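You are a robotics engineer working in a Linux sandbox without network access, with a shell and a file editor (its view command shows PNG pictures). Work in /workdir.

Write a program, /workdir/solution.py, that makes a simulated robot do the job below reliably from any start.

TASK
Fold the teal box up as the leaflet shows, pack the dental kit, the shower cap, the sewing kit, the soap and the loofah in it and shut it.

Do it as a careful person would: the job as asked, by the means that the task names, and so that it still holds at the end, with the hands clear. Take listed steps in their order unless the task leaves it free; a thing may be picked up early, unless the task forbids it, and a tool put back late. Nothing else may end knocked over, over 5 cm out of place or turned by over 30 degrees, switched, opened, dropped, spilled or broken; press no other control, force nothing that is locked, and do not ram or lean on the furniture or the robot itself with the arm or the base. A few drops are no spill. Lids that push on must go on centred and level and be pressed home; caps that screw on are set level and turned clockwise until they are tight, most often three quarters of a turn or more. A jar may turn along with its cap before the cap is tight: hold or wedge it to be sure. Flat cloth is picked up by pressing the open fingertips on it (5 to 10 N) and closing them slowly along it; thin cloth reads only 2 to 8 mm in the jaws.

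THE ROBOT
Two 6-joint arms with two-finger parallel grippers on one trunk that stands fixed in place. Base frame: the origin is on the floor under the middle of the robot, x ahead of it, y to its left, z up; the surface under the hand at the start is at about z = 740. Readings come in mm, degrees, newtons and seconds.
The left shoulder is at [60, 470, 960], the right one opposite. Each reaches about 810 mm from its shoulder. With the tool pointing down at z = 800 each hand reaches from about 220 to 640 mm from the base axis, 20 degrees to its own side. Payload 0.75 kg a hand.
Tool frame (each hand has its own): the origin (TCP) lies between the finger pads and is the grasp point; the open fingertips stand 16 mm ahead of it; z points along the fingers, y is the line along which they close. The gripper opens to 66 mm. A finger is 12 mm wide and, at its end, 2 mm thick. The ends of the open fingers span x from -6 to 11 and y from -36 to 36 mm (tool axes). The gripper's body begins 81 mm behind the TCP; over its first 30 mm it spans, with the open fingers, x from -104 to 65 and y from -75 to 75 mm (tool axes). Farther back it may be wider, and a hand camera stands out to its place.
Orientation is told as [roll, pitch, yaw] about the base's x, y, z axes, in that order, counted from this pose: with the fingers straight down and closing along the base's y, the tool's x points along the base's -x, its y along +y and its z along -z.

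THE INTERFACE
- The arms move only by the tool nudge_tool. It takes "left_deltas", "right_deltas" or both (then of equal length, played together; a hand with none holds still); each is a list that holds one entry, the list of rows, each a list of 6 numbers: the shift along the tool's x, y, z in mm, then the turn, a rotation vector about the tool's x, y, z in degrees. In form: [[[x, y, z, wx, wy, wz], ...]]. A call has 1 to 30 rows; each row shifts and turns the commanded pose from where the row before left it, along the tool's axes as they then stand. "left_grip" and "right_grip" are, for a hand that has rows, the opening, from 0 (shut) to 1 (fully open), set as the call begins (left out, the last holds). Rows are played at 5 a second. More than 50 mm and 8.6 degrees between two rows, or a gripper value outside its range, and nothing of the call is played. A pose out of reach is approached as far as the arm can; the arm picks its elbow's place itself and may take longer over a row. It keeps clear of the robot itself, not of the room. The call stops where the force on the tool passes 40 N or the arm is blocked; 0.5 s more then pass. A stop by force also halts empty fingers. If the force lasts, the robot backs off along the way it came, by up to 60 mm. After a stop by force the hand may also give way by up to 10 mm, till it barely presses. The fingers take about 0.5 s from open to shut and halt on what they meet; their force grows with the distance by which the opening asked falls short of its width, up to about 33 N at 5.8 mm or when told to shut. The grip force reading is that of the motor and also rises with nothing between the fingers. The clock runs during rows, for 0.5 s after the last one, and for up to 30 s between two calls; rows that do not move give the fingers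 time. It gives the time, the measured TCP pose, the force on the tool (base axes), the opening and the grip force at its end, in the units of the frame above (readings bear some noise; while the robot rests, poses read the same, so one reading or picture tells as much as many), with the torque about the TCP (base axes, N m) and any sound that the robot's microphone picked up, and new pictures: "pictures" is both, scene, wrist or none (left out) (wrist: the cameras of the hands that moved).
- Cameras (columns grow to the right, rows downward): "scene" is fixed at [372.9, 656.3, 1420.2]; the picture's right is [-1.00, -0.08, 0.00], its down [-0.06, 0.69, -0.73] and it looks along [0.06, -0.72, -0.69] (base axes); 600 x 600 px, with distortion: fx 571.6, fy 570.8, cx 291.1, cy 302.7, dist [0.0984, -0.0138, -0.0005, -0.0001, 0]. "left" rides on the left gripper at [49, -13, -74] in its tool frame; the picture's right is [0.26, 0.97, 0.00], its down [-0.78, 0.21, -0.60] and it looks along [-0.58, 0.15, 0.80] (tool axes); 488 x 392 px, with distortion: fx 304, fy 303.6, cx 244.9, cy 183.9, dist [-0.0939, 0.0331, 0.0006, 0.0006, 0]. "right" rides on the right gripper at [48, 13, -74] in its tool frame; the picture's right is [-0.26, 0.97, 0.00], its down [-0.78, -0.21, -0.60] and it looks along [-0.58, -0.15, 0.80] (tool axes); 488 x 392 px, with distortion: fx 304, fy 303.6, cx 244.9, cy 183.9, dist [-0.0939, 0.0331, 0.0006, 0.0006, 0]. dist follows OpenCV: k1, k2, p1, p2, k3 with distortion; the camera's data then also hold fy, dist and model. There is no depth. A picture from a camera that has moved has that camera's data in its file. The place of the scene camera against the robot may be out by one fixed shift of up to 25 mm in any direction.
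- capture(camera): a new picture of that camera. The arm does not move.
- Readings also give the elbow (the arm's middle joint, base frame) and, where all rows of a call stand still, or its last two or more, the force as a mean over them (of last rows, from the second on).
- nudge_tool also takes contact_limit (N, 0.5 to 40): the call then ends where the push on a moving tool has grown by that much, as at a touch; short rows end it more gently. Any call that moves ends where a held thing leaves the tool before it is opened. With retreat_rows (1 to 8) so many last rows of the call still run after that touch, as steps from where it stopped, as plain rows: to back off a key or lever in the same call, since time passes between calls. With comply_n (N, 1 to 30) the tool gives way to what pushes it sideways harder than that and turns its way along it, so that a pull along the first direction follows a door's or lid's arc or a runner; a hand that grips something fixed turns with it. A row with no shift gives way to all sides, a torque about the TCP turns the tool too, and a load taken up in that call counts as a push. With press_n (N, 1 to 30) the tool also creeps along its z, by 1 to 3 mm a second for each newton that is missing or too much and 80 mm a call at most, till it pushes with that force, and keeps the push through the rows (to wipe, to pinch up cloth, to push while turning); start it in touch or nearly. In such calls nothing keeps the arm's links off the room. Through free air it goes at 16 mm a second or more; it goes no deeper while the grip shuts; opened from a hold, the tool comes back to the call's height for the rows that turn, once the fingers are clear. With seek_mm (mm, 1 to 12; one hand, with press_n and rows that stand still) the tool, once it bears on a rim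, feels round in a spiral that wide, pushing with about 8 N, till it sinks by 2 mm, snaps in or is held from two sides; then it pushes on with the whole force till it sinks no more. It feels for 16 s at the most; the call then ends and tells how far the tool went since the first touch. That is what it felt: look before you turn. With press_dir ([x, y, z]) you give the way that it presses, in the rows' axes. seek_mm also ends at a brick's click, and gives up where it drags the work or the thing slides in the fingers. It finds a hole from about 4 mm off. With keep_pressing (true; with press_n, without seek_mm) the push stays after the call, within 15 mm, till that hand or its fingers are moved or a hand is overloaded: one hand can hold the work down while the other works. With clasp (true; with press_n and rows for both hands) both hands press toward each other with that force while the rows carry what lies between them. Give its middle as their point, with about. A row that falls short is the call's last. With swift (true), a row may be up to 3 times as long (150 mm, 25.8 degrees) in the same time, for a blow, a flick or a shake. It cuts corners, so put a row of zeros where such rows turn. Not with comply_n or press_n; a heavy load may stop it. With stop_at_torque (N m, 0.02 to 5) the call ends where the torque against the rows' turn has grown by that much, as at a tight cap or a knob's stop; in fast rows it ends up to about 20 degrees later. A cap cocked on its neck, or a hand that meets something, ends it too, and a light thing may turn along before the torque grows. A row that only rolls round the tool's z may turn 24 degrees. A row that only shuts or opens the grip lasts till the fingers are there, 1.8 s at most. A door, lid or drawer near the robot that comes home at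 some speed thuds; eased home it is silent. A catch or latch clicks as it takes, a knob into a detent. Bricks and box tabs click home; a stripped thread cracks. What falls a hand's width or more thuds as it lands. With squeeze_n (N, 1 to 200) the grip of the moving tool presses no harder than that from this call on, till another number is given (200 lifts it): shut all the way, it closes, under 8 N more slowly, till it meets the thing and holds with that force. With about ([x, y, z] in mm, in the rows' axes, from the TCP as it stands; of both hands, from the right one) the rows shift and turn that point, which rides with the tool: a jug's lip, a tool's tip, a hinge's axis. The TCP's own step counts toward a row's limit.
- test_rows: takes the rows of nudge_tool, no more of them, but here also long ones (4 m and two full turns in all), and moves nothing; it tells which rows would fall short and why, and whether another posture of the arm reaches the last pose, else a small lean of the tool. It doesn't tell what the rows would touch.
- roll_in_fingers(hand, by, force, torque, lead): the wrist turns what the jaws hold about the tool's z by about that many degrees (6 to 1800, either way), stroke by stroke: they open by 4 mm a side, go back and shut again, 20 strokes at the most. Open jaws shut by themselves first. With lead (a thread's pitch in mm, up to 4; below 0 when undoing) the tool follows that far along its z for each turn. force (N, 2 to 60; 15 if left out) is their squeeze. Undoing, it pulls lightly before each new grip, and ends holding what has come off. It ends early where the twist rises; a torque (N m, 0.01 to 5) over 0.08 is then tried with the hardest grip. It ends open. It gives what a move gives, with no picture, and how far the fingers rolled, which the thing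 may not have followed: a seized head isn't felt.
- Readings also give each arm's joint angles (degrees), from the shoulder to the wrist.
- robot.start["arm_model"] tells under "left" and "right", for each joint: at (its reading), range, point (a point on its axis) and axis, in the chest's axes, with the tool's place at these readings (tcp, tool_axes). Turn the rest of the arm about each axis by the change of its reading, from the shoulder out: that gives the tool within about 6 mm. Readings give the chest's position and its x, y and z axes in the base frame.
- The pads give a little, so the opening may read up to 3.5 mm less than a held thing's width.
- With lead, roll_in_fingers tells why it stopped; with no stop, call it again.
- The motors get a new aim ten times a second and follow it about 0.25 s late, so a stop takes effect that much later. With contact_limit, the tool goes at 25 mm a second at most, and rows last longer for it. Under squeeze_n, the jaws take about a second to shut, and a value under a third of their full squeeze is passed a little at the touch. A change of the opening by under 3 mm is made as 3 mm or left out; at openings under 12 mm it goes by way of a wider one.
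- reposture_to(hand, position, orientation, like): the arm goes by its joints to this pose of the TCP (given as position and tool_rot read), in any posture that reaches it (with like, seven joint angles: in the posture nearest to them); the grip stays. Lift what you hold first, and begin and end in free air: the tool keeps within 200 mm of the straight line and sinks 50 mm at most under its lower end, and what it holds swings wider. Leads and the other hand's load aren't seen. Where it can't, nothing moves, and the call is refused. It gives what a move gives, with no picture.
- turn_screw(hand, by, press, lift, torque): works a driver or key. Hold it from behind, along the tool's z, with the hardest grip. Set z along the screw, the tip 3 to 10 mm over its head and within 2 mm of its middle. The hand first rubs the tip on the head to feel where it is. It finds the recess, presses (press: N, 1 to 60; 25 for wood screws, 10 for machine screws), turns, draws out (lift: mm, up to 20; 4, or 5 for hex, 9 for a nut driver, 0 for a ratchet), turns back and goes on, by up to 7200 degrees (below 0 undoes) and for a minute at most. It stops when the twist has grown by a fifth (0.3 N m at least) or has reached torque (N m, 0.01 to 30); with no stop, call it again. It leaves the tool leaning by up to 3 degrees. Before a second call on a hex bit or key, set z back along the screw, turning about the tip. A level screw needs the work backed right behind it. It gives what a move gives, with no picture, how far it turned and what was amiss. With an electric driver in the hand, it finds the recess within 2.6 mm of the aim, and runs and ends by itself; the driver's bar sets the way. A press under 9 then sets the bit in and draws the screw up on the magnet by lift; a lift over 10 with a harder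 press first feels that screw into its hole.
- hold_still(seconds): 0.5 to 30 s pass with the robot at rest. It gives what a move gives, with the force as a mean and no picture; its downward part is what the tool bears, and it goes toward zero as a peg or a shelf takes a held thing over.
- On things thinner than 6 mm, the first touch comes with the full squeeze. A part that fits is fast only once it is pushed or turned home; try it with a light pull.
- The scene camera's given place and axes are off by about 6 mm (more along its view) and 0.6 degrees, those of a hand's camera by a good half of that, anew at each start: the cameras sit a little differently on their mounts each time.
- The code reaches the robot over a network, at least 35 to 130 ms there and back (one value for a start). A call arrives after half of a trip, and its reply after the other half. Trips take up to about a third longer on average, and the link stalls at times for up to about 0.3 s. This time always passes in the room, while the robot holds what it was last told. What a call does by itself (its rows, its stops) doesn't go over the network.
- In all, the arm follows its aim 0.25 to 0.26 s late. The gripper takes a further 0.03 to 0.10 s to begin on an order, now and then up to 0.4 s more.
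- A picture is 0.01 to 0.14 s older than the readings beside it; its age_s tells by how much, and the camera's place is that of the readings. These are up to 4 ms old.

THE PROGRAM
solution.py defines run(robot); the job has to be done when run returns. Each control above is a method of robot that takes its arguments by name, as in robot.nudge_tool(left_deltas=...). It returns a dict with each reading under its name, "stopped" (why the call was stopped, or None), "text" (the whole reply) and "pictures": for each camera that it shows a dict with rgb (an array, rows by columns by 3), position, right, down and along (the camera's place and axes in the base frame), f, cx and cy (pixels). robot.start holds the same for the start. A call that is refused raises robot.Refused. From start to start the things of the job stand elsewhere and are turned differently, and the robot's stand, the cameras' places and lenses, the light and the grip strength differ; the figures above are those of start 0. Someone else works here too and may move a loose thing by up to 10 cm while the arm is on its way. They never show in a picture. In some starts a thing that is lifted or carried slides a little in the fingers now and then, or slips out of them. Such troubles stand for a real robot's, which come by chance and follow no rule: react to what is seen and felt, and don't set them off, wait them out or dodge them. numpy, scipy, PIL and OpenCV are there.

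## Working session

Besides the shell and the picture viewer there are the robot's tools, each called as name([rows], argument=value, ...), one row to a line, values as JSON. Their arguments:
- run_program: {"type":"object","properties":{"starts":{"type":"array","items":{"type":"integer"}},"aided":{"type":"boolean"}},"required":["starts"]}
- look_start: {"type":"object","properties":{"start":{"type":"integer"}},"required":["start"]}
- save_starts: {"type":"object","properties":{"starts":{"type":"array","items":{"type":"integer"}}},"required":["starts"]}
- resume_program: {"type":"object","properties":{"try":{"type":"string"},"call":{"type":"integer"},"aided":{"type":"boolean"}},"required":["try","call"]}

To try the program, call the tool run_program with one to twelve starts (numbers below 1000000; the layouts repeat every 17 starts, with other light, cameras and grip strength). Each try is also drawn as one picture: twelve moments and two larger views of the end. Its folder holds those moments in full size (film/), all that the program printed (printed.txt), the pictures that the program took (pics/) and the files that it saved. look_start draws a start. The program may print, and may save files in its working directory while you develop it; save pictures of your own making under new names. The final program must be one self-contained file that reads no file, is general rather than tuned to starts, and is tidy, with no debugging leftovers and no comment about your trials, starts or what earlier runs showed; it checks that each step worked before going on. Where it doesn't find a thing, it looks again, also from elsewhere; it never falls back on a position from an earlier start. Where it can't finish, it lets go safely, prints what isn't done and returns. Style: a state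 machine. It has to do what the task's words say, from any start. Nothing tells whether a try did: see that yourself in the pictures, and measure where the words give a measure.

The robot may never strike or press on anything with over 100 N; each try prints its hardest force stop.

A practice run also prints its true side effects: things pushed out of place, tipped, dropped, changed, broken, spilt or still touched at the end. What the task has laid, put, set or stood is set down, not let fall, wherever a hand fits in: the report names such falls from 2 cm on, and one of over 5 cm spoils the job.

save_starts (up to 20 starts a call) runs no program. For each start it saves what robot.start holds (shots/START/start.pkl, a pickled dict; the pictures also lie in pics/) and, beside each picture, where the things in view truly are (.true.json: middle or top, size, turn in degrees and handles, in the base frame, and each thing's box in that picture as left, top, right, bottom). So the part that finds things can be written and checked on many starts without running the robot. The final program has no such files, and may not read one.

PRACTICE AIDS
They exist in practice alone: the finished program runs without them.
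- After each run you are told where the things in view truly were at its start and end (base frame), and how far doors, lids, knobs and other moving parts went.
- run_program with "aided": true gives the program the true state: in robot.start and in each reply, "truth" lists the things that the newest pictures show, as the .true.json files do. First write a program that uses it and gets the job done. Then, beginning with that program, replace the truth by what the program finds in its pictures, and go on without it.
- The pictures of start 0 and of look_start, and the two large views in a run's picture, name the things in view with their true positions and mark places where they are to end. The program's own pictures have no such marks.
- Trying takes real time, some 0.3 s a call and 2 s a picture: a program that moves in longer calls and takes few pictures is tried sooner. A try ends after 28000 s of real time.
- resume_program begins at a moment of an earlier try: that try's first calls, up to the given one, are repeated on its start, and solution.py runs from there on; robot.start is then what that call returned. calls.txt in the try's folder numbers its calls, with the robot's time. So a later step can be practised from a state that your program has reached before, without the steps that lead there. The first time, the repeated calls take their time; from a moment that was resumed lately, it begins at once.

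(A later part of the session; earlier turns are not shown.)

```bash
cd /workdir && cat src/p6_plan.py
```

```text
# ------------------------------------------------------------------ planning

SIDES = ['right', 'left']
EARS = [f'{side}_{end}_ear' for end in ('front', 'back') for side in SIDES]
TRAY = SIDES + EARS + ['front', 'top', 'inner']
LID_PARTS = ['right_wing', 'left_wing', 'flap']
STAGES = [SIDES, EARS, ['front'], ['inner'], ['tabs'], ['back'], LID_PARTS]
WALL_TOP, STANDING = 54.1, 65
ENOUGH, AMPLE = 12, 20

Stroke = namedtuple('Stroke', 'frame moves flip cost')
Plan = namedtuple('Plan', 'score margin hand stroke hold')


def varied(costs, failures):
    """Costs shaken up after failures, so that another choice is made."""
    return costs + np.random.default_rng(failures).uniform(0, 6 * min(failures, 2), costs.shape)


def poses_of(stroke):
    return stroke.frame @ np.array([M for m in stroke.moves for M in m.poses]) @ rot('z', stroke.flip)


def key_poses(stroke):
    """A few poses of a stroke, so that the hand is always near one of them."""
    poses, chosen = poses_of(stroke), [0]
    balls = placed(HULL, poses)[0]
    far = norm(balls[:, None] - balls).max(-1)
    while len(chosen) < 14:
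        chosen.append(far[chosen].min(0).argmax())
    return poses[sorted(chosen)]


def pressing(spots, tilts):
    """Poses in which the shut fingers stand on these spots, with the spot and the tilt of each."""
    turns = np.r_[grid([0], [0], range(0, 360, 90)), grid(range(0, 360, 45), tilts, range(0, 360, 90))]
    heading, tilt, spin = np.tile(turns, (len(spots), 1)).T
    spots = np.repeat(spots, len(turns), 0)
    return shift(*spots.T) @ shift(z=5 * sind(tilt)) @ rot('z', heading) @ rot('y', tilt) @ rot('z', spin) @ shift(z=TIP) @ DOWN, spots, tilt


def snagging(poses):
    """Whether fingers in these poses lie so flat that their thin ends would catch in the card."""
    return abs(poses[..., 2, 1]) > .6


def slippery(poses):
    """Whether fingers that stand in these poses touch with their smooth flank instead of their pads."""
    return poses[..., 2, 0] < -.4


def poking(poses, normal):
    """Whether fingers that push along the normal in these poses touch with their smooth ends."""
    return poses[..., :3, 2] @ normal > .2


def places_of(rows):
    """The frames of footprints at rows of x, y and yaw."""
    return shift(rows[..., 0], rows[..., 1], TABLE) @ rot('z', rows[..., 2])


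def tipping(state, tilt):
    """The states of the box while it is rocked about its back crease to this tilt."""
    return [BOX.state(state, tilt=t) for t in np.linspace(state[4], tilt, int(np.ceil(abs(tilt - state[4]) / 4)) + 1)]


def wall_grips(state):
    """Poses that pinch a standing wall of the box, in the frame of its base, each with a cost."""
    walls = [(side, 0, state[BOX.index(side)]) for side in SIDES if state[BOX.index(side)] > STANDING]
    if state[BOX.index('top')] > 80:
        walls.append(('front', -3.4, 90))
    level = BOX.state(unplaced(state), tilt=0)
    grips = [(BOX.crease(level, wall) @ rot('y', 90 - angle) @ pad(u, v, 30, roll=roll, point=MID) @ rot('z', flip),
              abs(v) / 25 + abs(roll) / 10 + 5 * (wall == 'front'))
             for wall, u, angle in walls for v, roll, flip in grid((-45, 0, 45), range(-45, 46, 15), (0, 180))]
    lid = BOX.blocks(level, TRAY + ['base'])
    return [(pose, cost) for pose, cost in grips if gap(placed(hand_balls(36), pose @ shift(z=np.array([0, -30, -60]))), lid).min() > 3]


class Step:
    """One fold of the box in this state: the strokes that make it, and where the other hand may hold the box down.

    All is given in the frame of the box's footprint.
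    """

    def __init__(self, name, state):
        self.name = name
        self.before = BOX.state(unplaced(state), tilt=state[BOX.index('back')] * (name in LID_PARTS + ['back']))
        self.strokes, self.spots, self.press, self.tilts = [], None, 0, (20, 35, 50)
        self.swept, self.failures, self.share, self.tolerance = [], [], .8, 6
        kind = ('side' if name in SIDES else 'ear' if name in EARS else 'lid_part' if name in LID_PARTS else name)
        self.after = BOX.state(self.before, **getattr(self, 'design_' + kind)())
        self.states = [self.before, *self.swept, self.after]
        self.keys = np.array([key_poses(stroke) for stroke in self.strokes])
        self.cost = np.array([[s.cost] for s in self.strokes], float)
        self.pair = 99 + 0 * self.cost
        if self.press:
            self.choose_holds()

    def vary(self, failures, slips):
        """Has what has failed tried in another way, and a hand that has slipped off the front wall stand farther in."""
        self.cost = varied(self.cost, failures)
        if self.name == 'shut':
            self.holds = shift(y=min(slips, 3)) @ self.holds

    def angle(self, part):
        return self.before[BOX.index(part)]

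    def achieved(self, state, lenient):
        """Whether the box in this state shows the fold."""
        def angle(*parts):
            return sum(state[BOX.index(part)] for part in parts)

        if self.name in ('inner', 'tabs'):
            return angle('front') > 78 and angle('top', 'inner') > 160
        if self.name == 'shut':
            return angle('back', 'lid') > 174 and angle('flap') > 80
        least = {'front': 12, 'back': 24, 'flap': 40}.get(self.name, 85.5 if self.name in SIDES and not lenient else 80)
        return angle(self.name) > least and (self.name != 'front' or angle('top', 'inner') > 48)

    def add(self, frame, moves, cost=0):
        self.strokes += [Stroke(frame, moves, flip, cost) for flip in (0, 180)]

    def sweep(self, part, passed, failed):
        self.swept += [BOX.state(self.before, **{part: a}) for a in passed]
        self.failures += [BOX.state(self.before, **{part: a}) for a in failed]

    def design_side(self):
        crease = BOX.crease(self.before, self.name)
        for v, s, lean in itertools.product((-58, 0, 58), (1, -1), (7, 22)):
            self.add(crease @ shift(y=v - 6 * s), bend(51.5, 42, self.angle(self.name), 166, 15, s, lean), abs(v) / 30 + lean / 5)
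        self.spots, self.press = grid(range(-60, 61, 30), (-110, -60, -30, 0, 30, 60, 110), [3]), 22
        self.sweep(self.name, (45, 125, 165), range(0, 80, 12))
        return {self.name: 88, self.name + '_front_ear': -36, self.name + '_back_ear': -36}

    def design_ear(self):
        x, y = BOX.hinges[BOX.names.index(self.name)][:2, 3]
        turn = np.sign(x * y)
        for tilt in (0, 12):
            self.add(shift(x, y) @ rot('z', 0 if x > 0 else 180), twist_ear(self.angle(self.name), turn, tilt), tilt / 6)
        self.spots, self.press = grid((-75, -35, 0, 35, 75), (-178, -155, -115, -55, -20, 20, 55, 115, 160, 200), [3]), 15
        self.sweep(self.name, (30, 160), range(-40, 60, 15))
        return {self.name: 90}

    def design_front(self):
        for v, s in itertools.product((-12, 0, 12), (1, -1)):
            moves = raise_front(self.angle('front'), self.angle('top') + self.angle('inner'), s)
            self.add(BOX.crease(self.before, 'front') @ shift(y=v - 6 * s), moves, abs(v) / 8)
        self.spots, self.press = grid(range(-60, 61, 20), (0, 20, 40, 55), [3]), 20
        self.swept = [BOX.state(self.before, front=60, top=45, inner=20)]
        self.failures = [BOX.state(self.before, front=f, top=t, inner=t) for f in (0, 25) for t in (0, 12, 25, 40) if f + t < 65]
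        return dict(front=29, top=45, inner=20)

    def design_inner(self):
        for v, roll in itertools.product((-10, 0, 10), (-12, 0, 12)):
            self.add(BOX.crease(self.before, 'front') @ shift(y=v), roll_over(self.angle('front'), roll), abs(v) / 6 + abs(roll) / 4)
        self.spots, self.press = grid(range(-60, 61, 20), (15, 35, 55), [3]), 16
        self.swept = [BOX.state(self.before, front=88, top=45, inner=20)]
        self.failures = [BOX.state(self.before, front=f, top=t, inner=t) for f in (20, 45, 65, 80) for t in (33, 52, 70)]
        return dict(dict.fromkeys(TRAY, 90), top=82, inner=97)

    def design_tabs(self):
        for v, roll in itertools.product((-20, 0, 20), (-20, 0, 20)):
            self.add(BOX.crease(self.before, 'front') @ shift(y=v), press_home(v, roll), abs(v) / 10 + abs(roll) / 4)
        self.failures = [BOX.state(self.before, front=f, top=50, inner=55) for f in (45, 60, 80)]
        return dict.fromkeys(TRAY, 90)

    def design_back(self):
        def tipped(*angles):
            return [BOX.state(self.before, back=a, tilt=a) for a in angles]

        crease = BOX.crease(tipped(0)[0], 'back')
        for v, lean, roll in itertools.product((-35, 0, 35), (15, 40), (-25, 0, 25)):
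            self.add(crease @ shift(y=v), tip_up(max(0, self.angle('back')), lean, roll), abs(v) / 20 + abs(roll) / 8 + lean / 20)
        self.spots, self.press, self.tilts = grid((-18, 0, 18), (108, 116), [3]), 20, (35, 50)
        self.swept, self.failures = tipped(25, 70, 92), tipped(0, 12, 24, 48) + [BOX.state(self.before, back=45, tilt=0)]
        return dict(back=36, tilt=36)

    def design_lid_part(self):
        self.before[BOX.index('lid')] = 0
        top, offsets = (105, (-45, 0, 45)) if self.name == 'flap' else (172, (-20, 0, 20))
        for v, s, lean in itertools.product(offsets, (1, -1), (7, 22)):
            self.add(BOX.crease(self.before, self.name) @ shift(y=v), bend(43.3, 32, self.angle(self.name), top, 9, s, lean), abs(v) / 30 + lean / 5)
        self.spots, self.press = grid(range(-60, 61, 30), (195, 220, 250, 275) + (110, 160) * (self.name != 'flap'), [3]), 20
        self.sweep(self.name, (45, 90, top), range(0, int(at_rest(top)) - 10, 12))
        return {self.name: at_rest(top)}

    def design_shut(self):
        for v, roll in itertools.product((-45, -15, 15, 45), (-24, -12, 0, 12, 24)):
            moves = shut_lid(self.angle('back'), self.angle('lid'), self.angle('flap'), roll)
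            self.add(BOX.crease(self.before, 'back') @ shift(y=v), moves, abs(v) / 30 + abs(roll) / 5)
        self.spots, self.press, self.tilts = grid(range(-45, 46, 15), [-78.5], [WALL_TOP]), 18, (50, 62)
        self.share, self.tolerance = .45, 1.3
        self.swept = [BOX.state(self.before, back=90, lid=a, flap=f) for a, f in ((0, 58), (30, 58), (56, 58), (66, 90), (80, 90))]
        self.failures = [BOX.state(self.before, back=b, lid=a, flap=90 if a + b > 160 else 58) for b in (47, 70, 88) for a in range(0, 85, 10)]
        if self.angle('back') + self.angle('lid') > 160:
            self.before[BOX.index('flap')] = 90
        return dict(back=90, lid=90, flap=90, right_wing=92, left_wing=92)

    def within_reach(self, places):
        """A quick test of places for the box: whether the wrists could be near enough to the shoulders."""
        def near(hand, poses):
            wrists = poses[..., :3, 3] - HAND * poses[..., :3, 2]
            shoulders = np.einsum('nji,nj->ni', places[:, :3, :3], SHOULDER[hand] - places[:, :3, 3])
            return np.any([(norm(shoulders[:, None] - w) < 592).all(1) for w in wrists], 0)

        return np.any([near(hand, self.keys) & (near(other, self.holds[::3, None]) if self.press else True) for hand, other in OTHER.items()], 0)

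    def choose_holds(self):
        """Keeps the poses of the holding hand that are clear of the card and of the working hand."""
        holds, spots, tilt = pressing(self.spots, self.tilts)
        balls = hand_balls(0)
        card = [block for s in self.states[:-1] for block in BOX.blocks(s)]
        clear = gap(placed(balls[balls[:, 2] < 0], holds), card + [(shift(z=-500), TABLE_TOP[1])]) >= 3
        clear &= ~snagging(holds)
        holds, spots, tilt = holds[clear], spots[clear], tilt[clear]
        hull, radii = placed(HULL, holds)
        pair = np.array([np.min([apart(placed(HULL, M), (hull, radii)) for M in keys], 0) for keys in self.keys])
        offside = np.array([abs(apply(inv(s.frame), spots)[:, 1]) for s in self.strokes]) * (self.name not in EARS)
        pair[offside > (62 if self.name == 'shut' else 90)] = -99
        used = pair.max(0) >= ENOUGH
        self.holds, self.spots, self.pair = holds[used], spots[used], pair[:, used]
        self.cost = self.cost + (tilt / 7 + offside / 8 + 10 * slippery(holds))[:, used]


class Chart:
    """The places to which the box in this state can slide, as rows of x, y and yaw, with the ways there."""

    def __init__(self, room, state):
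        self.room, self.state, self.walled = room, state, max(state[BOX.index(side)] for side in SIDES) > STANDING
        here = state[[0, 1, 3]]
        cells = grid(range(-30, 31), range(-45, 46), range(-30, 31) if self.walled else [0])
        rows = here + cells * [16, 16, 6]
        reached = np.min([norm(rows[:, :2] - at[:2]) for at in SHOULDER.values()], 0) < 760
        cells = cells[reached & (rows[:, 0] > min(230, here[0] - 1)) & (abs(rows[:, 1] - 60) < max(330, abs(here[1] - 60) + 1)) | ~cells.any(1)]
        cells = cells[np.argsort(norm(cells), kind='stable')]
        clear = room.fits(state, places_of(here + cells * [16, 16, 6]))
        free = clear >= min(6, clear[0] - 2)
        self.rows = here + cells[free] * [16, 16, 6]
        i, j = cKDTree(cells[free]).query_pairs(1.8, output_type='ndarray').T
        lengths = norm((self.rows[i] - self.rows[j]) * [1, 1, 2]) * (1 + 6 / np.clip(clear[free][j], 2, 30))
        graph = csr_matrix((lengths, (i, j)), shape=(len(self.rows),) * 2)
        self.far, self.before = csgraph.dijkstra(graph, False, 0, return_predecessors=True)

    def way(self, k):
        """The states of the box along a smooth way to a place."""
        way = [k]
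        while way[-1]:
            way.append(self.before[way[-1]])
        way = self.rows[way[::-1]]
        for _ in range(30 * (len(way) > 2)):
            smooth = (way[:-2] + way[1:-1] + way[2:]) / 3
            ok = self.room.fits(self.state, places_of(smooth)) >= np.minimum(self.room.fits(self.state, places_of(way[1:-1])), 16)
            way[1:-1][ok] = smooth[ok]
        return [BOX.state(self.state, x=x, y=y, yaw=yaw) for x, y, yaw in way]


class Room:
    """The table with what stands on it; tells where the box may lie and how the hands can work on it."""

    def __init__(self, desk, leaflet, offsets):
        self.desk, self.board, self.offsets = stand(desk), [], offsets
        behind = walls(self.desk, {0: DESK[0] - 10, 90: DESK[1] - 10, -90: DESK[1] - 10})
        self.fixtures = leaflet_blocks(stand(leaflet), 10) + [wall for wall in behind if gap((np.array([*SHOULDER.values()]), 600), [wall]) < 0]

    def inside(self, points):
        """How far points lie within the table's edges."""
        return (DESK - abs(apply(inv(self.desk), points)[..., :2])).min(-1)

    def fits(self, state, places):
        """The room (mm) around the box in this state when its footprint is at these places."""
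        if len(places) > 2000:
            return np.concatenate([self.fits(state, part) for part in np.array_split(places, len(places) // 1000)])
        rim = BOX.rim_points(BOX.frames(unplaced(state)))[::7]
        raised = rim[rim[:, 2] > 12]
        room = gap((apply(places, rim), 0), self.fixtures + self.board + [COLUMN])
        if len(raised):
            room = np.minimum(room, gap((apply(places, raised), 0), [DECK]))
        middle = (0, 200 if state[4] > 20 else 0, 0)
        return np.minimum(room, self.inside(apply(places, [middle])[..., 0, :]) - 50)

    def free(self, hand, poses, opening=OPEN, board=True, sunk=0):
        """The room left to a hand at work, which keeps off the board too unless it works there."""
        room = reach(hand, poses, self.offsets[hand], sunk)
        near = room > 0
        balls = arm_balls(hand, poses[near], hand_balls(opening))
        room[near] = np.minimum(room[near], gap(balls, self.fixtures + self.board * board) + 4)
        return room

    def plan(self, step, place, least=ENOUGH, thorough=True):
        """The best way to do a step with the box at this place, if there is one."""
        keys, plans = place @ step.keys, []
        tips = apply(keys, [OUTER, INNER])
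        footed = np.where(tips[..., 2] < TABLE + 6, self.inside(tips) - 15, 99).min((1, 2))
        for hand, other in OTHER.items():
            margin = np.minimum(np.minimum(self.free(hand, keys).min(1) * unbroken(hand, keys), footed)[:, None], step.pair)
            if step.press:
                margin[:, (margin.max(0) < least) | (self.inside(apply(place, step.spots)) < 25)] = -99
                used = margin.max(0) >= least
                margin[:, used] = np.minimum(margin[:, used], self.free(other, place @ step.holds[used], 0, sunk=12))
            score = np.where(margin < least, -np.inf, np.minimum(margin, 28) - step.cost)
            for k in np.argsort(-score, axis=None)[:30 if thorough else 1]:
                i, j = np.unravel_index(k, score.shape)
                if score[i, j] == -np.inf:
                    break
                hold, m = step.holds[j] if step.press else None, min(margin[i, j], 28)
                if step.press and thorough:
                    m = min(m, apart(arm_balls(hand, keys[i]), arm_balls(other, place @ hold)).min())
                if m >= least:
                    plans.append(Plan(m - step.cost[i, j], m, hand, step.strokes[i], hold))
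        return max(plans, key=lambda p: p.score, default=None)

    def roomy(self, states, chart):
        """The numbers of the places on a chart where these states of the box fit, shuffled, each with a value."""
        places = places_of(chart.rows)
        clear = np.where(np.isfinite(chart.far), 30., 0)
        for s in states:
            ok = clear >= ENOUGH
            clear[ok] = np.minimum(clear[ok], self.fits(s, places[ok]))
        fitting = np.random.default_rng(0).permutation(np.flatnonzero(clear >= ENOUGH))
        return fitting, (clear / 3 - chart.far / 35)[fitting]

    def workplaces(self, step, chart):
        """Values and numbers of places on a chart where a step can be done."""
        places, rated = places_of(chart.rows), []
        fitting, values = self.roomy(step.states[::-1], chart)
        near = step.within_reach(places[fitting])
        for k, value in zip(fitting[near][:2000], values[near]):
            plan = len(rated) < 120 and self.plan(step, places[k], AMPLE - 4, False)
            if plan:
                rated.append((value + 2 * plan.score, k))
        return [(value, k) for value, k in sorted(rated, reverse=True)[:60] if self.plan(step, places[k], AMPLE - 4)]

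    def ranked(self, rated, steps, chart):
        """The numbers of rated places, the best first: those where as many of these steps as may be can follow."""
        def worth(value, k):
            plans = (self.suits(step, places_of(chart.rows[k]), AMPLE - 4, False) for step in steps)
            return value + sum(6 + plan.score / 3 for plan in itertools.takewhile(bool, plans))

        return [k for _, k in sorted(rated, key=lambda pair: -worth(*pair))]

    def suits(self, step, place, least=ENOUGH, thorough=True):
        """Like plan, where the box also has room for the step."""
        if min(self.fits(s, place[None])[0] for s in step.states) >= least - 8:
            return self.plan(step, place, least, thorough)

    def best_hand(self, paths, costs, opening, board=True, hands=HANDS):
        """The hand and the number of the path that it can follow best, if there is any."""
        margins = np.array([self.free(hand, paths, opening, board).min(1) * unbroken(hand, paths) for hand in hands])
        score = np.where(margins >= ENOUGH, np.minimum(margins, 28) - costs, -np.inf)
        h, k = np.unravel_index(score.argmax(), score.shape)
        return (hands[h], k) if score[h, k] > -np.inf else None

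    def legs(self, states):
        """Hands with their paths that pinch a wall and take the box through these states, and the states along each."""
        if not wall_grips(states[0]):
            return None
        grips, costs = map(np.array, zip(*wall_grips(states[0])))
        paths = np.array([BOX.frames(s)[0] for s in states]) @ grips[:, None]
        legs, first = [], 0
        while first < len(states) - 1:
            margins = np.array([self.free(hand, paths[:, first:], 36) for hand in HANDS])
            jumps = np.array([abs(np.diff(ik(hand, paths[:, first:]), axis=1)).max(-1) > 60 for hand in HANDS])
            margins = np.minimum.accumulate(np.where(np.insert(jumps, 0, False, -1), 0, margins), -1)
            steady = [s[4] in (states[0][4], states[-1][4]) for s in states[first:]]
            ends = np.flatnonzero((margins >= ENOUGH + 2).any((0, 1)) & steady)
            if not ends.any() or len(legs) == 4:
                return None
            h, k = np.unravel_index(np.argmax(np.minimum(margins[..., ends[-1]], 28) - costs - 99 * (margins[..., ends[-1]] < ENOUGH)), margins.shape[:2])
            legs.append((HANDS[h], paths[k, first:first + ends[-1] + 1], states[first:first + ends[-1] + 1]))
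            first += ends[-1]
        return legs

    def slide(self, spots, way, blocks, drawback, hands=HANDS):
        """The path for a hand that sets its shut fingers on one of the spots, clear of the blocks, and follows a way of motions."""
        poses, spots, tilt = pressing(spots, (15, 30, 42, 52))
        if max(reach(hand, way[[0, -1]] @ poses[:, None], self.offsets[hand]).min(1).max() for hand in hands) < ENOUGH:
            return None
        clear = np.min([gap(placed(hand_balls(0), shift(z=z) @ poses), blocks) for z in (0, 15, 30)], 0)
        cost = tilt / 6 + norm(spots - spots.mean(0)) / 25 - np.minimum(clear, 18) + drawback(poses)
        usable = (clear > 3) & (gap(placed(hand_balls(0)[1:7], poses), [TABLE_TOP]) > 0) & (cost < 50)
        paths = way @ poses[usable, None]
        best = usable.any() and self.best_hand(paths[:, ::max(1, len(way) // 4)], cost[usable], 0, False, hands)
        return {best[0]: paths[best[1]]} if best else None

    def shove(self, shape, state, heading, distance, blocks, turn=0, slack=0, height=0):
        """The path for a hand that pushes a cuboid by its side: in line with its middle, or so far aside that it turns as wanted."""
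        way, aside = apply(rot('z', heading), [(1, 0, 0), (0, -1, 0)])
        normals = apply(rot('z', state[3]), [(1, 0, 0), (0, 1, 0), (-1, 0, 0), (0, -1, 0)])
        k = np.argmax(normals @ way / np.tile(shape.size[:2], 2))
        slant = normals[k] @ way
        if slant < cosd(29):
            return None
        gain, slipping = np.degrees(np.expm1(distance / 170) / 100), 8 if slack or slant > cosd(12) else 99
        for off in [np.clip(turn / gain, -25, 25), 0] + [off for off in (-22, 22, -45, 45) if abs(off * gain - turn) < slack]:
            spot = state[:3] + [0, 0, height] + off * aside - way * (shape.size[k % 2] / 2 + 16 + off * aside @ normals[k]) / slant
            push = self.slide(spot[None], shift(*np.outer(way, np.linspace(0, distance + 11 / slant, 9))), blocks + shape.blocks(state),
                              lambda poses: slipping * poking(poses, normals[k]))
            if push:
                return push

    def clasp(self, shape, state, goal, blocks):
        """Paths for both hands that take a cuboid between them, by opposite sides, to another state."""
        way = places_of(np.linspace(state, goal, 9)[:, [0, 1, 3]]) @ inv(stand(state))
        for off, side in itertools.product((0, -35, 35, -65, 65, -95, 95), range(4)):
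            frame, (depth, width) = stand(state) @ rot('z', 90 * side), np.roll(shape.size[:2], side) / 2
            paths = {}
            for hand, s in zip(HANDS, (1, -1)):
                if abs(off) < width - 20 and frame[1, 0] > 0 and (paths or s > 0):
                    paths.update(self.slide(apply(frame, [(s * (depth + 18), off, 0)]), way, blocks + shape.blocks(state),
                                            lambda poses: 99 * poking(poses, -s * frame[:3, 0]), [hand]) or {})
            if len(paths) == 2 and apart(*(arm_balls(hand, path) for hand, path in paths.items())).min() > AMPLE + 25:
                return paths
```

```bash
cd /workdir && cat src/p7_pack.py; cat src/p5_strokes.py
```

```text
# ------------------------------------------------------------------ packing

LONG_SLOTS = np.array([(0., 65)])
SHORT_SLOTS = grid((-42, 42), (19, -36))
PICK_PLAY, PUT_PLAY, STRETCHED = 18, 7, 9
FLOOR = (np.array([0, 9., 0]), np.array([91., 79, 0]))

Item = namedtuple('Item', 'shape state')
Transfer = namedtuple('Transfer', 'hand grip width goal direct')


def item_grips(shape):
    """Poses that take an item by two of its sides, in its own frame, with the width between the jaws and a cost.

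    Grips that lean or lie off the middle reach farther, and cost more than STRETCHED.
    """
    options = [(axis, roll, off, lean, flip) for axis in (0, 1) if shape.size[axis] < OPEN - 8
               for roll, off, lean, flip in itertools.product(range(-48, 49, 12), (0, .15, .3, .42)[:3 + is_long(shape)], (0, -13, 13), (0, 180))
               if (abs(roll) > 30 or not off and not lean) and (shape.size[axis] < 35 or not lean)]
    axis, roll, off, lean, flip = np.array(options).T
    width, length = shape.size[axis.astype(int)], shape.size[1 - axis.astype(int)]
    height = np.maximum(shape.size[2] / 2, 3 + 8 * cosd(roll) + 6 * abs(sind(roll))) + 18 * abs(sind(lean))
    poses = (rot('z', 90 * axis) @ shift(0, -off * length * np.sign(roll), height) @ rot('y', lean) @ rot('x', roll)
             @ ACROSS @ shift(z=8 - TIP) @ rot('z', flip))
    stretch = 20 * off + abs(lean) / 3
    return poses, width, abs(roll) / 8 + np.maximum(width - 48, 0) / 4 + stretch + STRETCHED * (stretch > 0)


def is_long(shape):
    return shape.size[0] > 100


def outline_points(shape):
    return shape.rim[shape.rim[:, 2] == 0][::2] + [0, 0, shape.size[2] / 2]


def in_box(item, box, slack):
    """Whether an item lies within the box, clear of where wings and flap go."""
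    points = apply(inv(stand(box)) @ stand(item.state), outline_points(item.shape))
    return (abs(points - FLOOR[0])[:, :2] < FLOOR[1][:2] + slack).all()


def straddles(room, hand, poses, opening, blocks):
    """The room (mm) for a hand that comes straight down to these poses among the blocks."""
    margin = room.free(hand, poses, opening, False)
    for z in (0, 20, 45):
        ok = margin >= ENOUGH
        raised = shift(z=z) @ poses[ok]
        margin[ok] = np.minimum(margin[ok], np.minimum(reach(hand, raised, room.offsets[hand]), 11 + 2 * gap(placed(hand_balls(opening), raised), blocks)))
    return margin


def leeway(item, box, packed, places):
    """The room around and above an item at these places in the box."""
    points = apply(places, outline_points(item.shape))
    walls = (FLOOR[1][:2] - abs(apply(inv(stand(box)), points) - FLOOR[0])[..., :2]).min((1, 2))
    return np.min([walls] + [gap((points + [0, 0, z], 0), packed) for z in (0, 20)], 0)


def berths(item, box, packed, front_first):
    """Free places for an item on the floor of the box, each with a cost."""
    slots = LONG_SLOTS if is_long(item.shape) else SHORT_SLOTS
    offsets = grid(range(-12, 13, 6), range(-12, 13, 3), range(0, 360, 90))
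    if len(slots) == 1:
        offsets = grid((-8, 0, 8), (-14, -10, -6, -3, 0), (0, 180))
    x, y, yaw = np.concatenate([offsets + [*slot, 0] for slot in slots]).T
    places = stand(box) @ shift(x, y, 3) @ rot('z', yaw)
    clear = leeway(item, box, packed, places)
    turned = yaw % 180 > 0
    near_flap = np.maximum(np.where(turned, *item.shape.size[:2]) / 2 - y - 58, 0)
    cost = .8 * np.tile(norm(offsets[:, :2]), len(slots)) + 8 * turned + near_flap - np.minimum(clear, 8) + y / (4 if front_first else -40)
    return places[clear >= 4], cost[clear >= 4]


def piles(item, box, packed, reserved):
    """Places for an item on top of those that lie on the floor of the box, each with a cost."""
    tops = np.array([pose @ shift(z=half[2]) for pose, half in packed if pose[2, 3] - half[2] < TABLE + 4]).reshape(-1, 1, 4, 4)
    places = (tops @ rot('z', np.arange(0, 360, 30))).reshape(-1, 4, 4)
    clear = leeway(item, box, packed + reserved, places)
    return places[clear >= 4], -np.minimum(clear, 20)[clear >= 4] / 3


def ratings(room, shape, blocks, places, play, wanted=True):
    """How well each hand, with each (wanted) grip, gets at an item at each of the places."""
    grips, widths, costs = item_grips(shape)
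    margins = np.zeros((len(HANDS), len(grips), len(places)))
    for h, k in np.argwhere(np.broadcast_to(wanted, margins.shape[:2])):
        margins[h, k] = straddles(room, HANDS[h], places @ grips[k], min(OPEN, widths[k] + play), blocks)
    return np.where(margins >= ENOUGH, np.minimum(margins, 20) - costs[:, None] / 2, -np.inf)


def picks(room, shape, blocks, pose):
    """The ratings for taking an item from this pose; a hand stretches only if it has to."""
    rating = ratings(room, shape, blocks, pose[None], PICK_PLAY)
    plain = item_grips(shape)[2][:, None] < STRETCHED
    return np.where(plain | ~(np.isfinite(rating) & plain).any(1, keepdims=True), rating, -np.inf)


def slot_share(room, item, blocks, stopovers, box, places):
    """For each place of the box, the share of its slots to which an item can be taken; half counts if it needs a new grip."""
    shape, pose, card = item.shape, stand(item.state), BOX.blocks(box, ['base'])
    grips, widths, costs = item_grips(shape)
    slots = LONG_SLOTS if is_long(shape) else SHORT_SLOTS
    spots = shift(*slots.T, 3)[:, None] @ rot('z', np.arange(0, 360, 180 if is_long(shape) else 90))
    direct = np.isfinite(picks(room, shape, blocks, pose)[..., 0])
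    there = np.isfinite(ratings(room, shape, blocks, stopovers, PICK_PLAY, direct | (costs < STRETCHED)))
    regripped = (there & there[direct].any(0)).any(-1)
    open_way = np.zeros(direct.shape + (len(places),), bool)
    for h, k in np.argwhere(direct):
        centres, radii = arm_balls(HANDS[h], pose @ grips[k], hand_balls(OPEN))
        open_way[h, k] = np.minimum(*(gap((apply(inv(places), centres + [0, 0, z]), radii), card) for z in (0, 50))) > 12
    share = np.zeros((len(places), len(slots)))
    for h, k in np.argwhere(direct | regripped):
        poses = spots @ grips[k]
        worth = (1 - costs[k] / 60) * np.where(open_way[h, k], 1, .5 * regripped[h, k] * open_way.any((0, 1)))
        for slot, turn in np.argwhere(gap(placed(hand_balls(widths[k] + PUT_PLAY), poses), card) > 2):
            todo = np.flatnonzero(share[:, slot] < worth)
            todo = todo[straddles(room, HANDS[h], places[todo] @ poses[slot, turn], OPEN, []) > ENOUGH + 4]
            share[todo, slot] = worth[todo]
    return share.mean(1)


def transfer(room, item, blocks, goals, costs, stopovers):
    """The best way to take an item to one of the goals or, failing that, to a stopover from which it can be done."""
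    grips, widths, grip_costs = item_grips(item.shape)
    pick = picks(room, item.shape, blocks, stand(item.state))
    score = pick + ratings(room, item.shape, blocks, goals, PUT_PLAY, np.isfinite(pick[..., 0])) - costs
    direct = np.isfinite(score).any()
    if np.isfinite(pick).any() and not direct:
        put = ratings(room, item.shape, blocks, goals, PUT_PLAY, grip_costs < STRETCHED) - costs
        goals, there = stopovers, ratings(room, item.shape, blocks, stopovers, PICK_PLAY, np.isfinite(pick[..., 0]) | np.isfinite(put).any(-1))
        onward = (there + put.max(-1, keepdims=True, initial=-np.inf)).max((0, 1))
        score = pick + there + onward - norm(goals[:, :2, 3] - item.state[:2]) / 60
    if np.isfinite(score).any():
        h, k, n = np.unravel_index(score.argmax(), score.shape)
        return Transfer(HANDS[h], grips[k], widths[k], goals[n], direct)
# ------------------------------------------------------------------ the folds
# A stroke is given in the frame of a crease: u across it and out, v along it, w up.

OUTER, INNER = (0, OPEN / 2, TIP), (0, -OPEN / 2 - 1, TIP)
ACROSS = rigid((0, 0, 0), [[0, 1, 0], [1, 0, 0], [0, 0, -1]])
ROLL = 16

# The hand goes through the poses while its point pushes with the force; then it does what the duty names.
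Move = namedtuple('Move', 'poses force point grip mm rows duty')


def move(*poses, force=(0, 0, 0), point=OUTER, grip=None, mm=6, rows=1, duty=None):
    return Move(poses, np.array(force, float), np.array(point, float), grip, mm, rows, duty)


def pad(u, v, w, lean=0, roll=0, yaw=0, point=OUTER):
    """The tool pose that has this point of a finger at u, v, w, with the jaws across the crease."""
    return shift(u, v, w) @ rot('z', yaw) @ rot('x', roll) @ rot('y', lean) @ ACROSS @ shift(*-np.array(point, float))


def at_rest(angle):
    """The angle to which a crease springs back from this one."""
    return .585 * angle - 4.5


def corner(s):
    """The corner of the fingertip that has got under the card."""
    return 6 * s, OPEN / 2, TIP - 12 * sind(ROLL)


def on_edge(u, w, lean, s):
    return pad(u, 12.5 * s, w, lean, -ROLL * s, 10 * s, corner(s))


def on_face(r, angle, s, lean=7):
    lean, roll = np.interp(angle, (105, 165), (lean, max(25, lean + 8))), np.interp(angle, (105, 165), (ROLL, 10))
    return pad(r * cosd(angle) + 1.5 * sind(angle), 6 * s, 1.5 + r * sind(angle) - 1.5 * cosd(angle), lean, -roll * s)


def get_under(length, s, push, lean=7):
    """One corner of a fingertip lifts the card's edge by friction, and the other walks in under it."""
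    first, u, w = (-6 * s, OPEN / 2, TIP), length - push / 4, 12 * sind(ROLL)

    def at(u, w, roll, yaw=-10):
        return pad(u, 0, w, lean, roll * s, yaw * s, first)

    return [move(at(length + 12, 45, 3), grip=OPEN),
            move(at(length + 8, 12, 3), mm=9, duty='aim'),
            move(at(length + 7, 0, 3), mm=4),
            move(force=(0, 0, -6), point=first, rows=2, duty='feel'),
            move(at(length + 7, 2, 3), at(length + 1, -.5, 3), point=first, mm=2),
            move(at(u, 0, 3), force=(-push, 0, -4), point=first, mm=2, rows=3, duty='edge'),
            move(at(u, w / 2, -ROLL / 2), force=(-push, 0, -3), point=first, duty='stay low'),
            move(at(u, w, -ROLL), force=(-push, 0, -3), point=first, duty='stay low'),
            move(at(u, w, -ROLL, 0), on_edge(u, w + 1, lean, s), force=(-push, 0, 0), point=corner(s), mm=25, duty='rise')]


def lift(length, start, s, push, lean):
    """Raises a panel by its edge from where it rests to 55 degrees."""
    def at(angle, out=0):
        return on_edge((length - 2) * cosd(angle) + 1.5 * sind(angle) + out, length * sind(angle), lean + min(8, angle / 1.5), s)

    first = np.degrees(5 / length)
    if start < first:
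        moves = get_under(length, s, push, lean)
    else:
        below = max(min(start, 55) - 2 * first, first / 2)
        moves = [move(shift(z=55) @ at(below, 12), grip=OPEN), move(at(below, 12), mm=12)]
    angles = [a for a in (2 * first, 3.2 * first, 25, 35, 45, 55) if a > min(start, 54)]
    return moves + [move(*map(at, angles), force=(-.8 * push, 0, 0), point=corner(s), mm=length / 13)]


def bend(length, r, start, top, press, s, lean):
    """Folds a short panel over to the top angle, so that it springs back to about upright."""
    moves = lift(length, start, s, 10, lean)
    for angles, force in (((78,), (-5, 0, -1)), ((95, 115), (-6, 0, -3)), ((130, 145), (-4, 0, -6)), ((160, 176), (-1, 0, -press))):
        if angles[0] < top:
            moves.append(move(*[on_face(r, min(a, top), s, lean) for a in angles], force=force))
    last = moves[-1]
    back = [on_face(r, a, s, lean) for a in (150, 125, 100, 80, 60) if at_rest(top) - 30 < a < top]
    return moves + [move(force=last.force, rows=10, duty='gauge'), move(*back, mm=10), move(shift(z=60) @ back[-1], mm=25)]


def twist_ear(start, turn, tilt):
    """Pinches an ear by its upper edge and twists it far round; u, v, w are those of its upright hinge."""
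    def at(angle, w=38):
        return rot('z', angle * turn) @ pad(0, 40 * turn, w, roll=tilt * turn, point=MID)

    start = min(start + 15, 80) if start > 10 else -20
    return [move(at(start, 85), grip=60 if start < 60 else 36),
            move(at(start, 62), mm=9, duty='aim'),
            move(at(start), mm=9),
            move(grip=0, rows=3, duty='pinched'),
            move(*map(at, np.linspace(start, 168, 12)[1:]), mm=25),
            move(rows=8, duty='pinched'),
            move(*map(at, np.linspace(168, 90, 6)[1:]), mm=25),
            move(grip=30, rows=2),
            move(at(90, 95), mm=25)]


def raise_front(front, turn, s):
    """Breaks the double crease at the top of the front wall, then raises the wall."""
    def at(u, w, lean):
        return pad(u, 6 * s, w, lean, -8 * s)

    u, w = 51 * cosd(front) + 57 * cosd(front + turn), 51 * sind(front) + 57 * sind(front + turn)
    arc = [on_edge(*k, s) for k in ((105, 13, 10), (102, 26, 8), (96, 40, 2), (88, 50, -6), (77, 53, -14), (66, 52, -18))]
    arc = rot('y', -np.clip(front - 12, 0, 15) * (turn < 45)) @ np.array(arc + [at(55, 47, -18), at(43, 39, -12), at(33, 32, 0)])
    if w > 16:
        tips = apply(arc[:6], [corner(s)])[:, 0]
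        first = np.sum(atand(tips[1:, 2], tips[1:, 0]) < atand(w, u) - 3)
        start = shift(max(u - tips[first, 0], 0) + 16) @ arc[first]
        moves = [move(shift(z=60) @ start, grip=OPEN), move(start, mm=10)]
    else:
        first, moves = 0, get_under(107.7, s, 7)
    return moves + [move(*arc[first:3], force=(-7, 0, 0), point=corner(s), mm=5),
                    move(*arc[max(first, 3):6], force=(-7, 0, -2), point=corner(s), mm=5),
                    move(*arc[6:], force=(-6, 0, -2), mm=5),
                    move(force=(-5, 0, -2), rows=3),
                    move(at(50, 35, 6), at(74, 28, 12), at(68, 12, 20), mm=9),
                    move(at(58, 4, 22), force=(-5, 0, -1), mm=5),
                    move(at(56, 9, 22), at(53, 17, 22), force=(-7, 0, 3), mm=5),
                    move(at(48, 29, 22), at(40, 39, 22), at(27, 49, 22), force=(-7, 0, -1.5), mm=5),
                    move(at(50, 40, 18), at(66, 28, 12), mm=12),
                    move(at(70, 110, 12), mm=25)]


def roll_over(front, roll):
    """One finger holds the front wall upright while the other rolls the inner wall over the ears and into the slots."""
    def outer(u, w, lean, opening):
        return pad(u, 0, w, lean, roll, point=(0, opening / 2, TIP))

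    def under(angle):
        r = np.interp(angle, (20, 85), (46, 41))
        return outer(r * cosd(angle), 1.5 + r * sind(angle), np.interp(angle, (10, 85), (20, 42)), OPEN)

    def astride(opening, w, lean=0, u=1.5, force=(0, 0, 0), **options):
        return move(outer(u, w, lean, max(opening, 10)), grip=opening, force=force, point=MID, **options)

    start = np.clip(front - 12, 8, 50)
    clear = under(start) @ shift(y=9)
    return [move(clear @ shift(z=-85), grip=OPEN),
            move(clear @ shift(z=-55), mm=10, duty='aim'),
            move(clear, mm=12),
            move(*map(under, np.linspace(start, 85, 7)), force=(-5, 0, 0)),
            *[astride(opening, 42, 42, 3, (-5, 0, -1)) for opening in (59, 52, 45, 39)],
            astride(39, 43, 24, 2, (-4, 0, -2)),
            astride(39, 37, 4, force=(-2, 0, -6)),
            astride(32, 30, force=(-2, 0, -8), rows=3),
            astride(32, 5, force=(-2, 0, -7), mm=4),
            astride(22, 5, force=(-1, 0, -4), rows=3),
            astride(13, 5, force=(0, 0, -3), rows=3),
            astride(0, 5, rows=3),
            move(outer(1.5, 5, 7, 10), outer(1.5, 5, -10, 10), point=MID, grip=0, rows=6, duty='click'),
            move(rows=2, duty='gripped'),
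            move(grip=30, rows=2),
            move(outer(1.5, 20, 0, 10), outer(1.5, 80, 0, 10), mm=20)]


def press_home(v, roll):
    """Presses the top of the front wall down until its tabs click."""
    def at(w):
        return pad(-7, v, w + 2 * abs(sind(roll)), 0, roll, 90, MID)

    return ([move(at(85), grip=0), move(at(65), mm=7, duty='aim'), move(at(55), mm=4)] +
            [move(force=(0, 0, -n), point=MID, rows=4) for n in (12, 22)] + [move(at(65), mm=5), move(at(110), mm=25)])


def tip_up(start, lean, roll):
    """Bends the crease of the back wall, which is held flat, by pushing the tray over by its front wall."""
    def at(angle, out=0):
        return shift(*apply(rot('y', angle), (-175 - out, 0, 35))) @ pad(0, 0, 1.5, -np.interp(angle, (0, 90), (40, lean)), roll, point=MID)

    def push(*angles, force=8, **options):
        return move(*map(at, angles), force=apply(rot('y', angles[-1]), (force, 0, 0)), point=MID, **options)

    moves = [move(shift(z=60) @ at(start, 16), grip=0), move(at(start, 16), mm=12, duty='aim'), move(at(start), mm=4), push(start, rows=3)]
    moves += [push(a - 10, a, mm=11) for a in (15, 35, 55, 75, 92) if a > start + 10]
    return moves + [push(93, rows=8), push(85, 75, 65, force=6, mm=14), push(55, 45, force=4, mm=12),
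                    move(at(45, 12), mm=4), move(shift(z=50) @ at(45, 30), mm=25)]


def shut_lid(back, lid, flap, roll):
    """Draws the lid over by its far corner, squeezes the flap in behind the front wall and presses the lid home."""
    def on(back, lid, inset, lean=0, opening=OPEN):
        a = back + lid
        u = 51.1 * cosd(back) + (163.1 - inset) * cosd(a) + 1.5 * sind(a)
        w = 1.5 + 51.1 * sind(back) + (163.1 - inset) * sind(a) - 1.5 * cosd(a)
        return pad(u, 0, w, lean, roll, point=(0, opening / 2 + 1, TIP))

    def hook(back, lid):
        depth, lean = np.interp(back + lid, (1, 8), (0, 22)), np.interp(back + lid, (10, 30), (18, 0))
        return shift(z=-depth) @ on(back, lid, 0, lean) if back + lid < 90 else on(back, lid, 24)

    def tuck(angle, opening, force=(0, 0, 0), **options):
        angle = max(angle, back + lid)
        return move(on(87, angle - 87, 50, 149 - angle + .6 * (opening - 49), opening), grip=opening, force=force, point=MID, mm=4, **options)

    swing = [(b, l) for b, l in ((25, 0), (42, 0), (55, 3), (65, 7), (75, 10), (85, 12), (90, 22), (90, 34), (90, 43), (90, 52)) if b + l > back + lid]
    if swing:
        start, out = hook(back, lid), np.interp(back + lid + flap, (45, 90, 150), (54, 24, 12))
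        moves = [move(shift(out, 0, 80) @ start, grip=OPEN),
                 move(shift(out, 0, 22) @ start, shift(12) @ start, mm=15),
                 move(*[hook(*k) for k in swing], force=(-1, 0, -.5), mm=16)]
    else:
        moves = [move(shift(z=70) @ on(back, lid, 50), grip=OPEN), move(shift(z=25) @ on(back, lid, 50), mm=12)]
    if back + lid < 170:
        moves += [tuck(145, OPEN, np.multiply((1.5, 0, -1.5), bool(swing)), duty='aim'),
                  tuck(148, 58, (4, 0, -2.5), rows=4),
                  tuck(150, 49, (6, 0, -3.5), rows=4, duty='squeeze'),
                  tuck(154, 49, (6, 0, -3), rows=3, duty='squeeze'),
                  tuck(159, 49, (6, 0, -3), rows=3),
                  tuck(169, 49, (6, 0, -2), duty='sunk'),
                  tuck(170, OPEN, (0, 0, -1))]
    return moves + [move(on(87, 85, 50, 0), force=(0, 0, -1.5), mm=4, rows=3, duty='release'),
                    move(on(87, 88, 51, 5), force=(0, 0, -1.5), mm=4, rows=3, duty='stay low'),
                    move(on(87, 92.5, 52, 7), force=(0, 0, -1.5), mm=3),
                    move(force=(0, 0, -1.5), rows=20),
                    move(shift(z=8) @ on(87, 93, 52, 7), mm=4),
                    move(shift(z=90) @ on(87, 93, 52, 7), mm=25)]
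```

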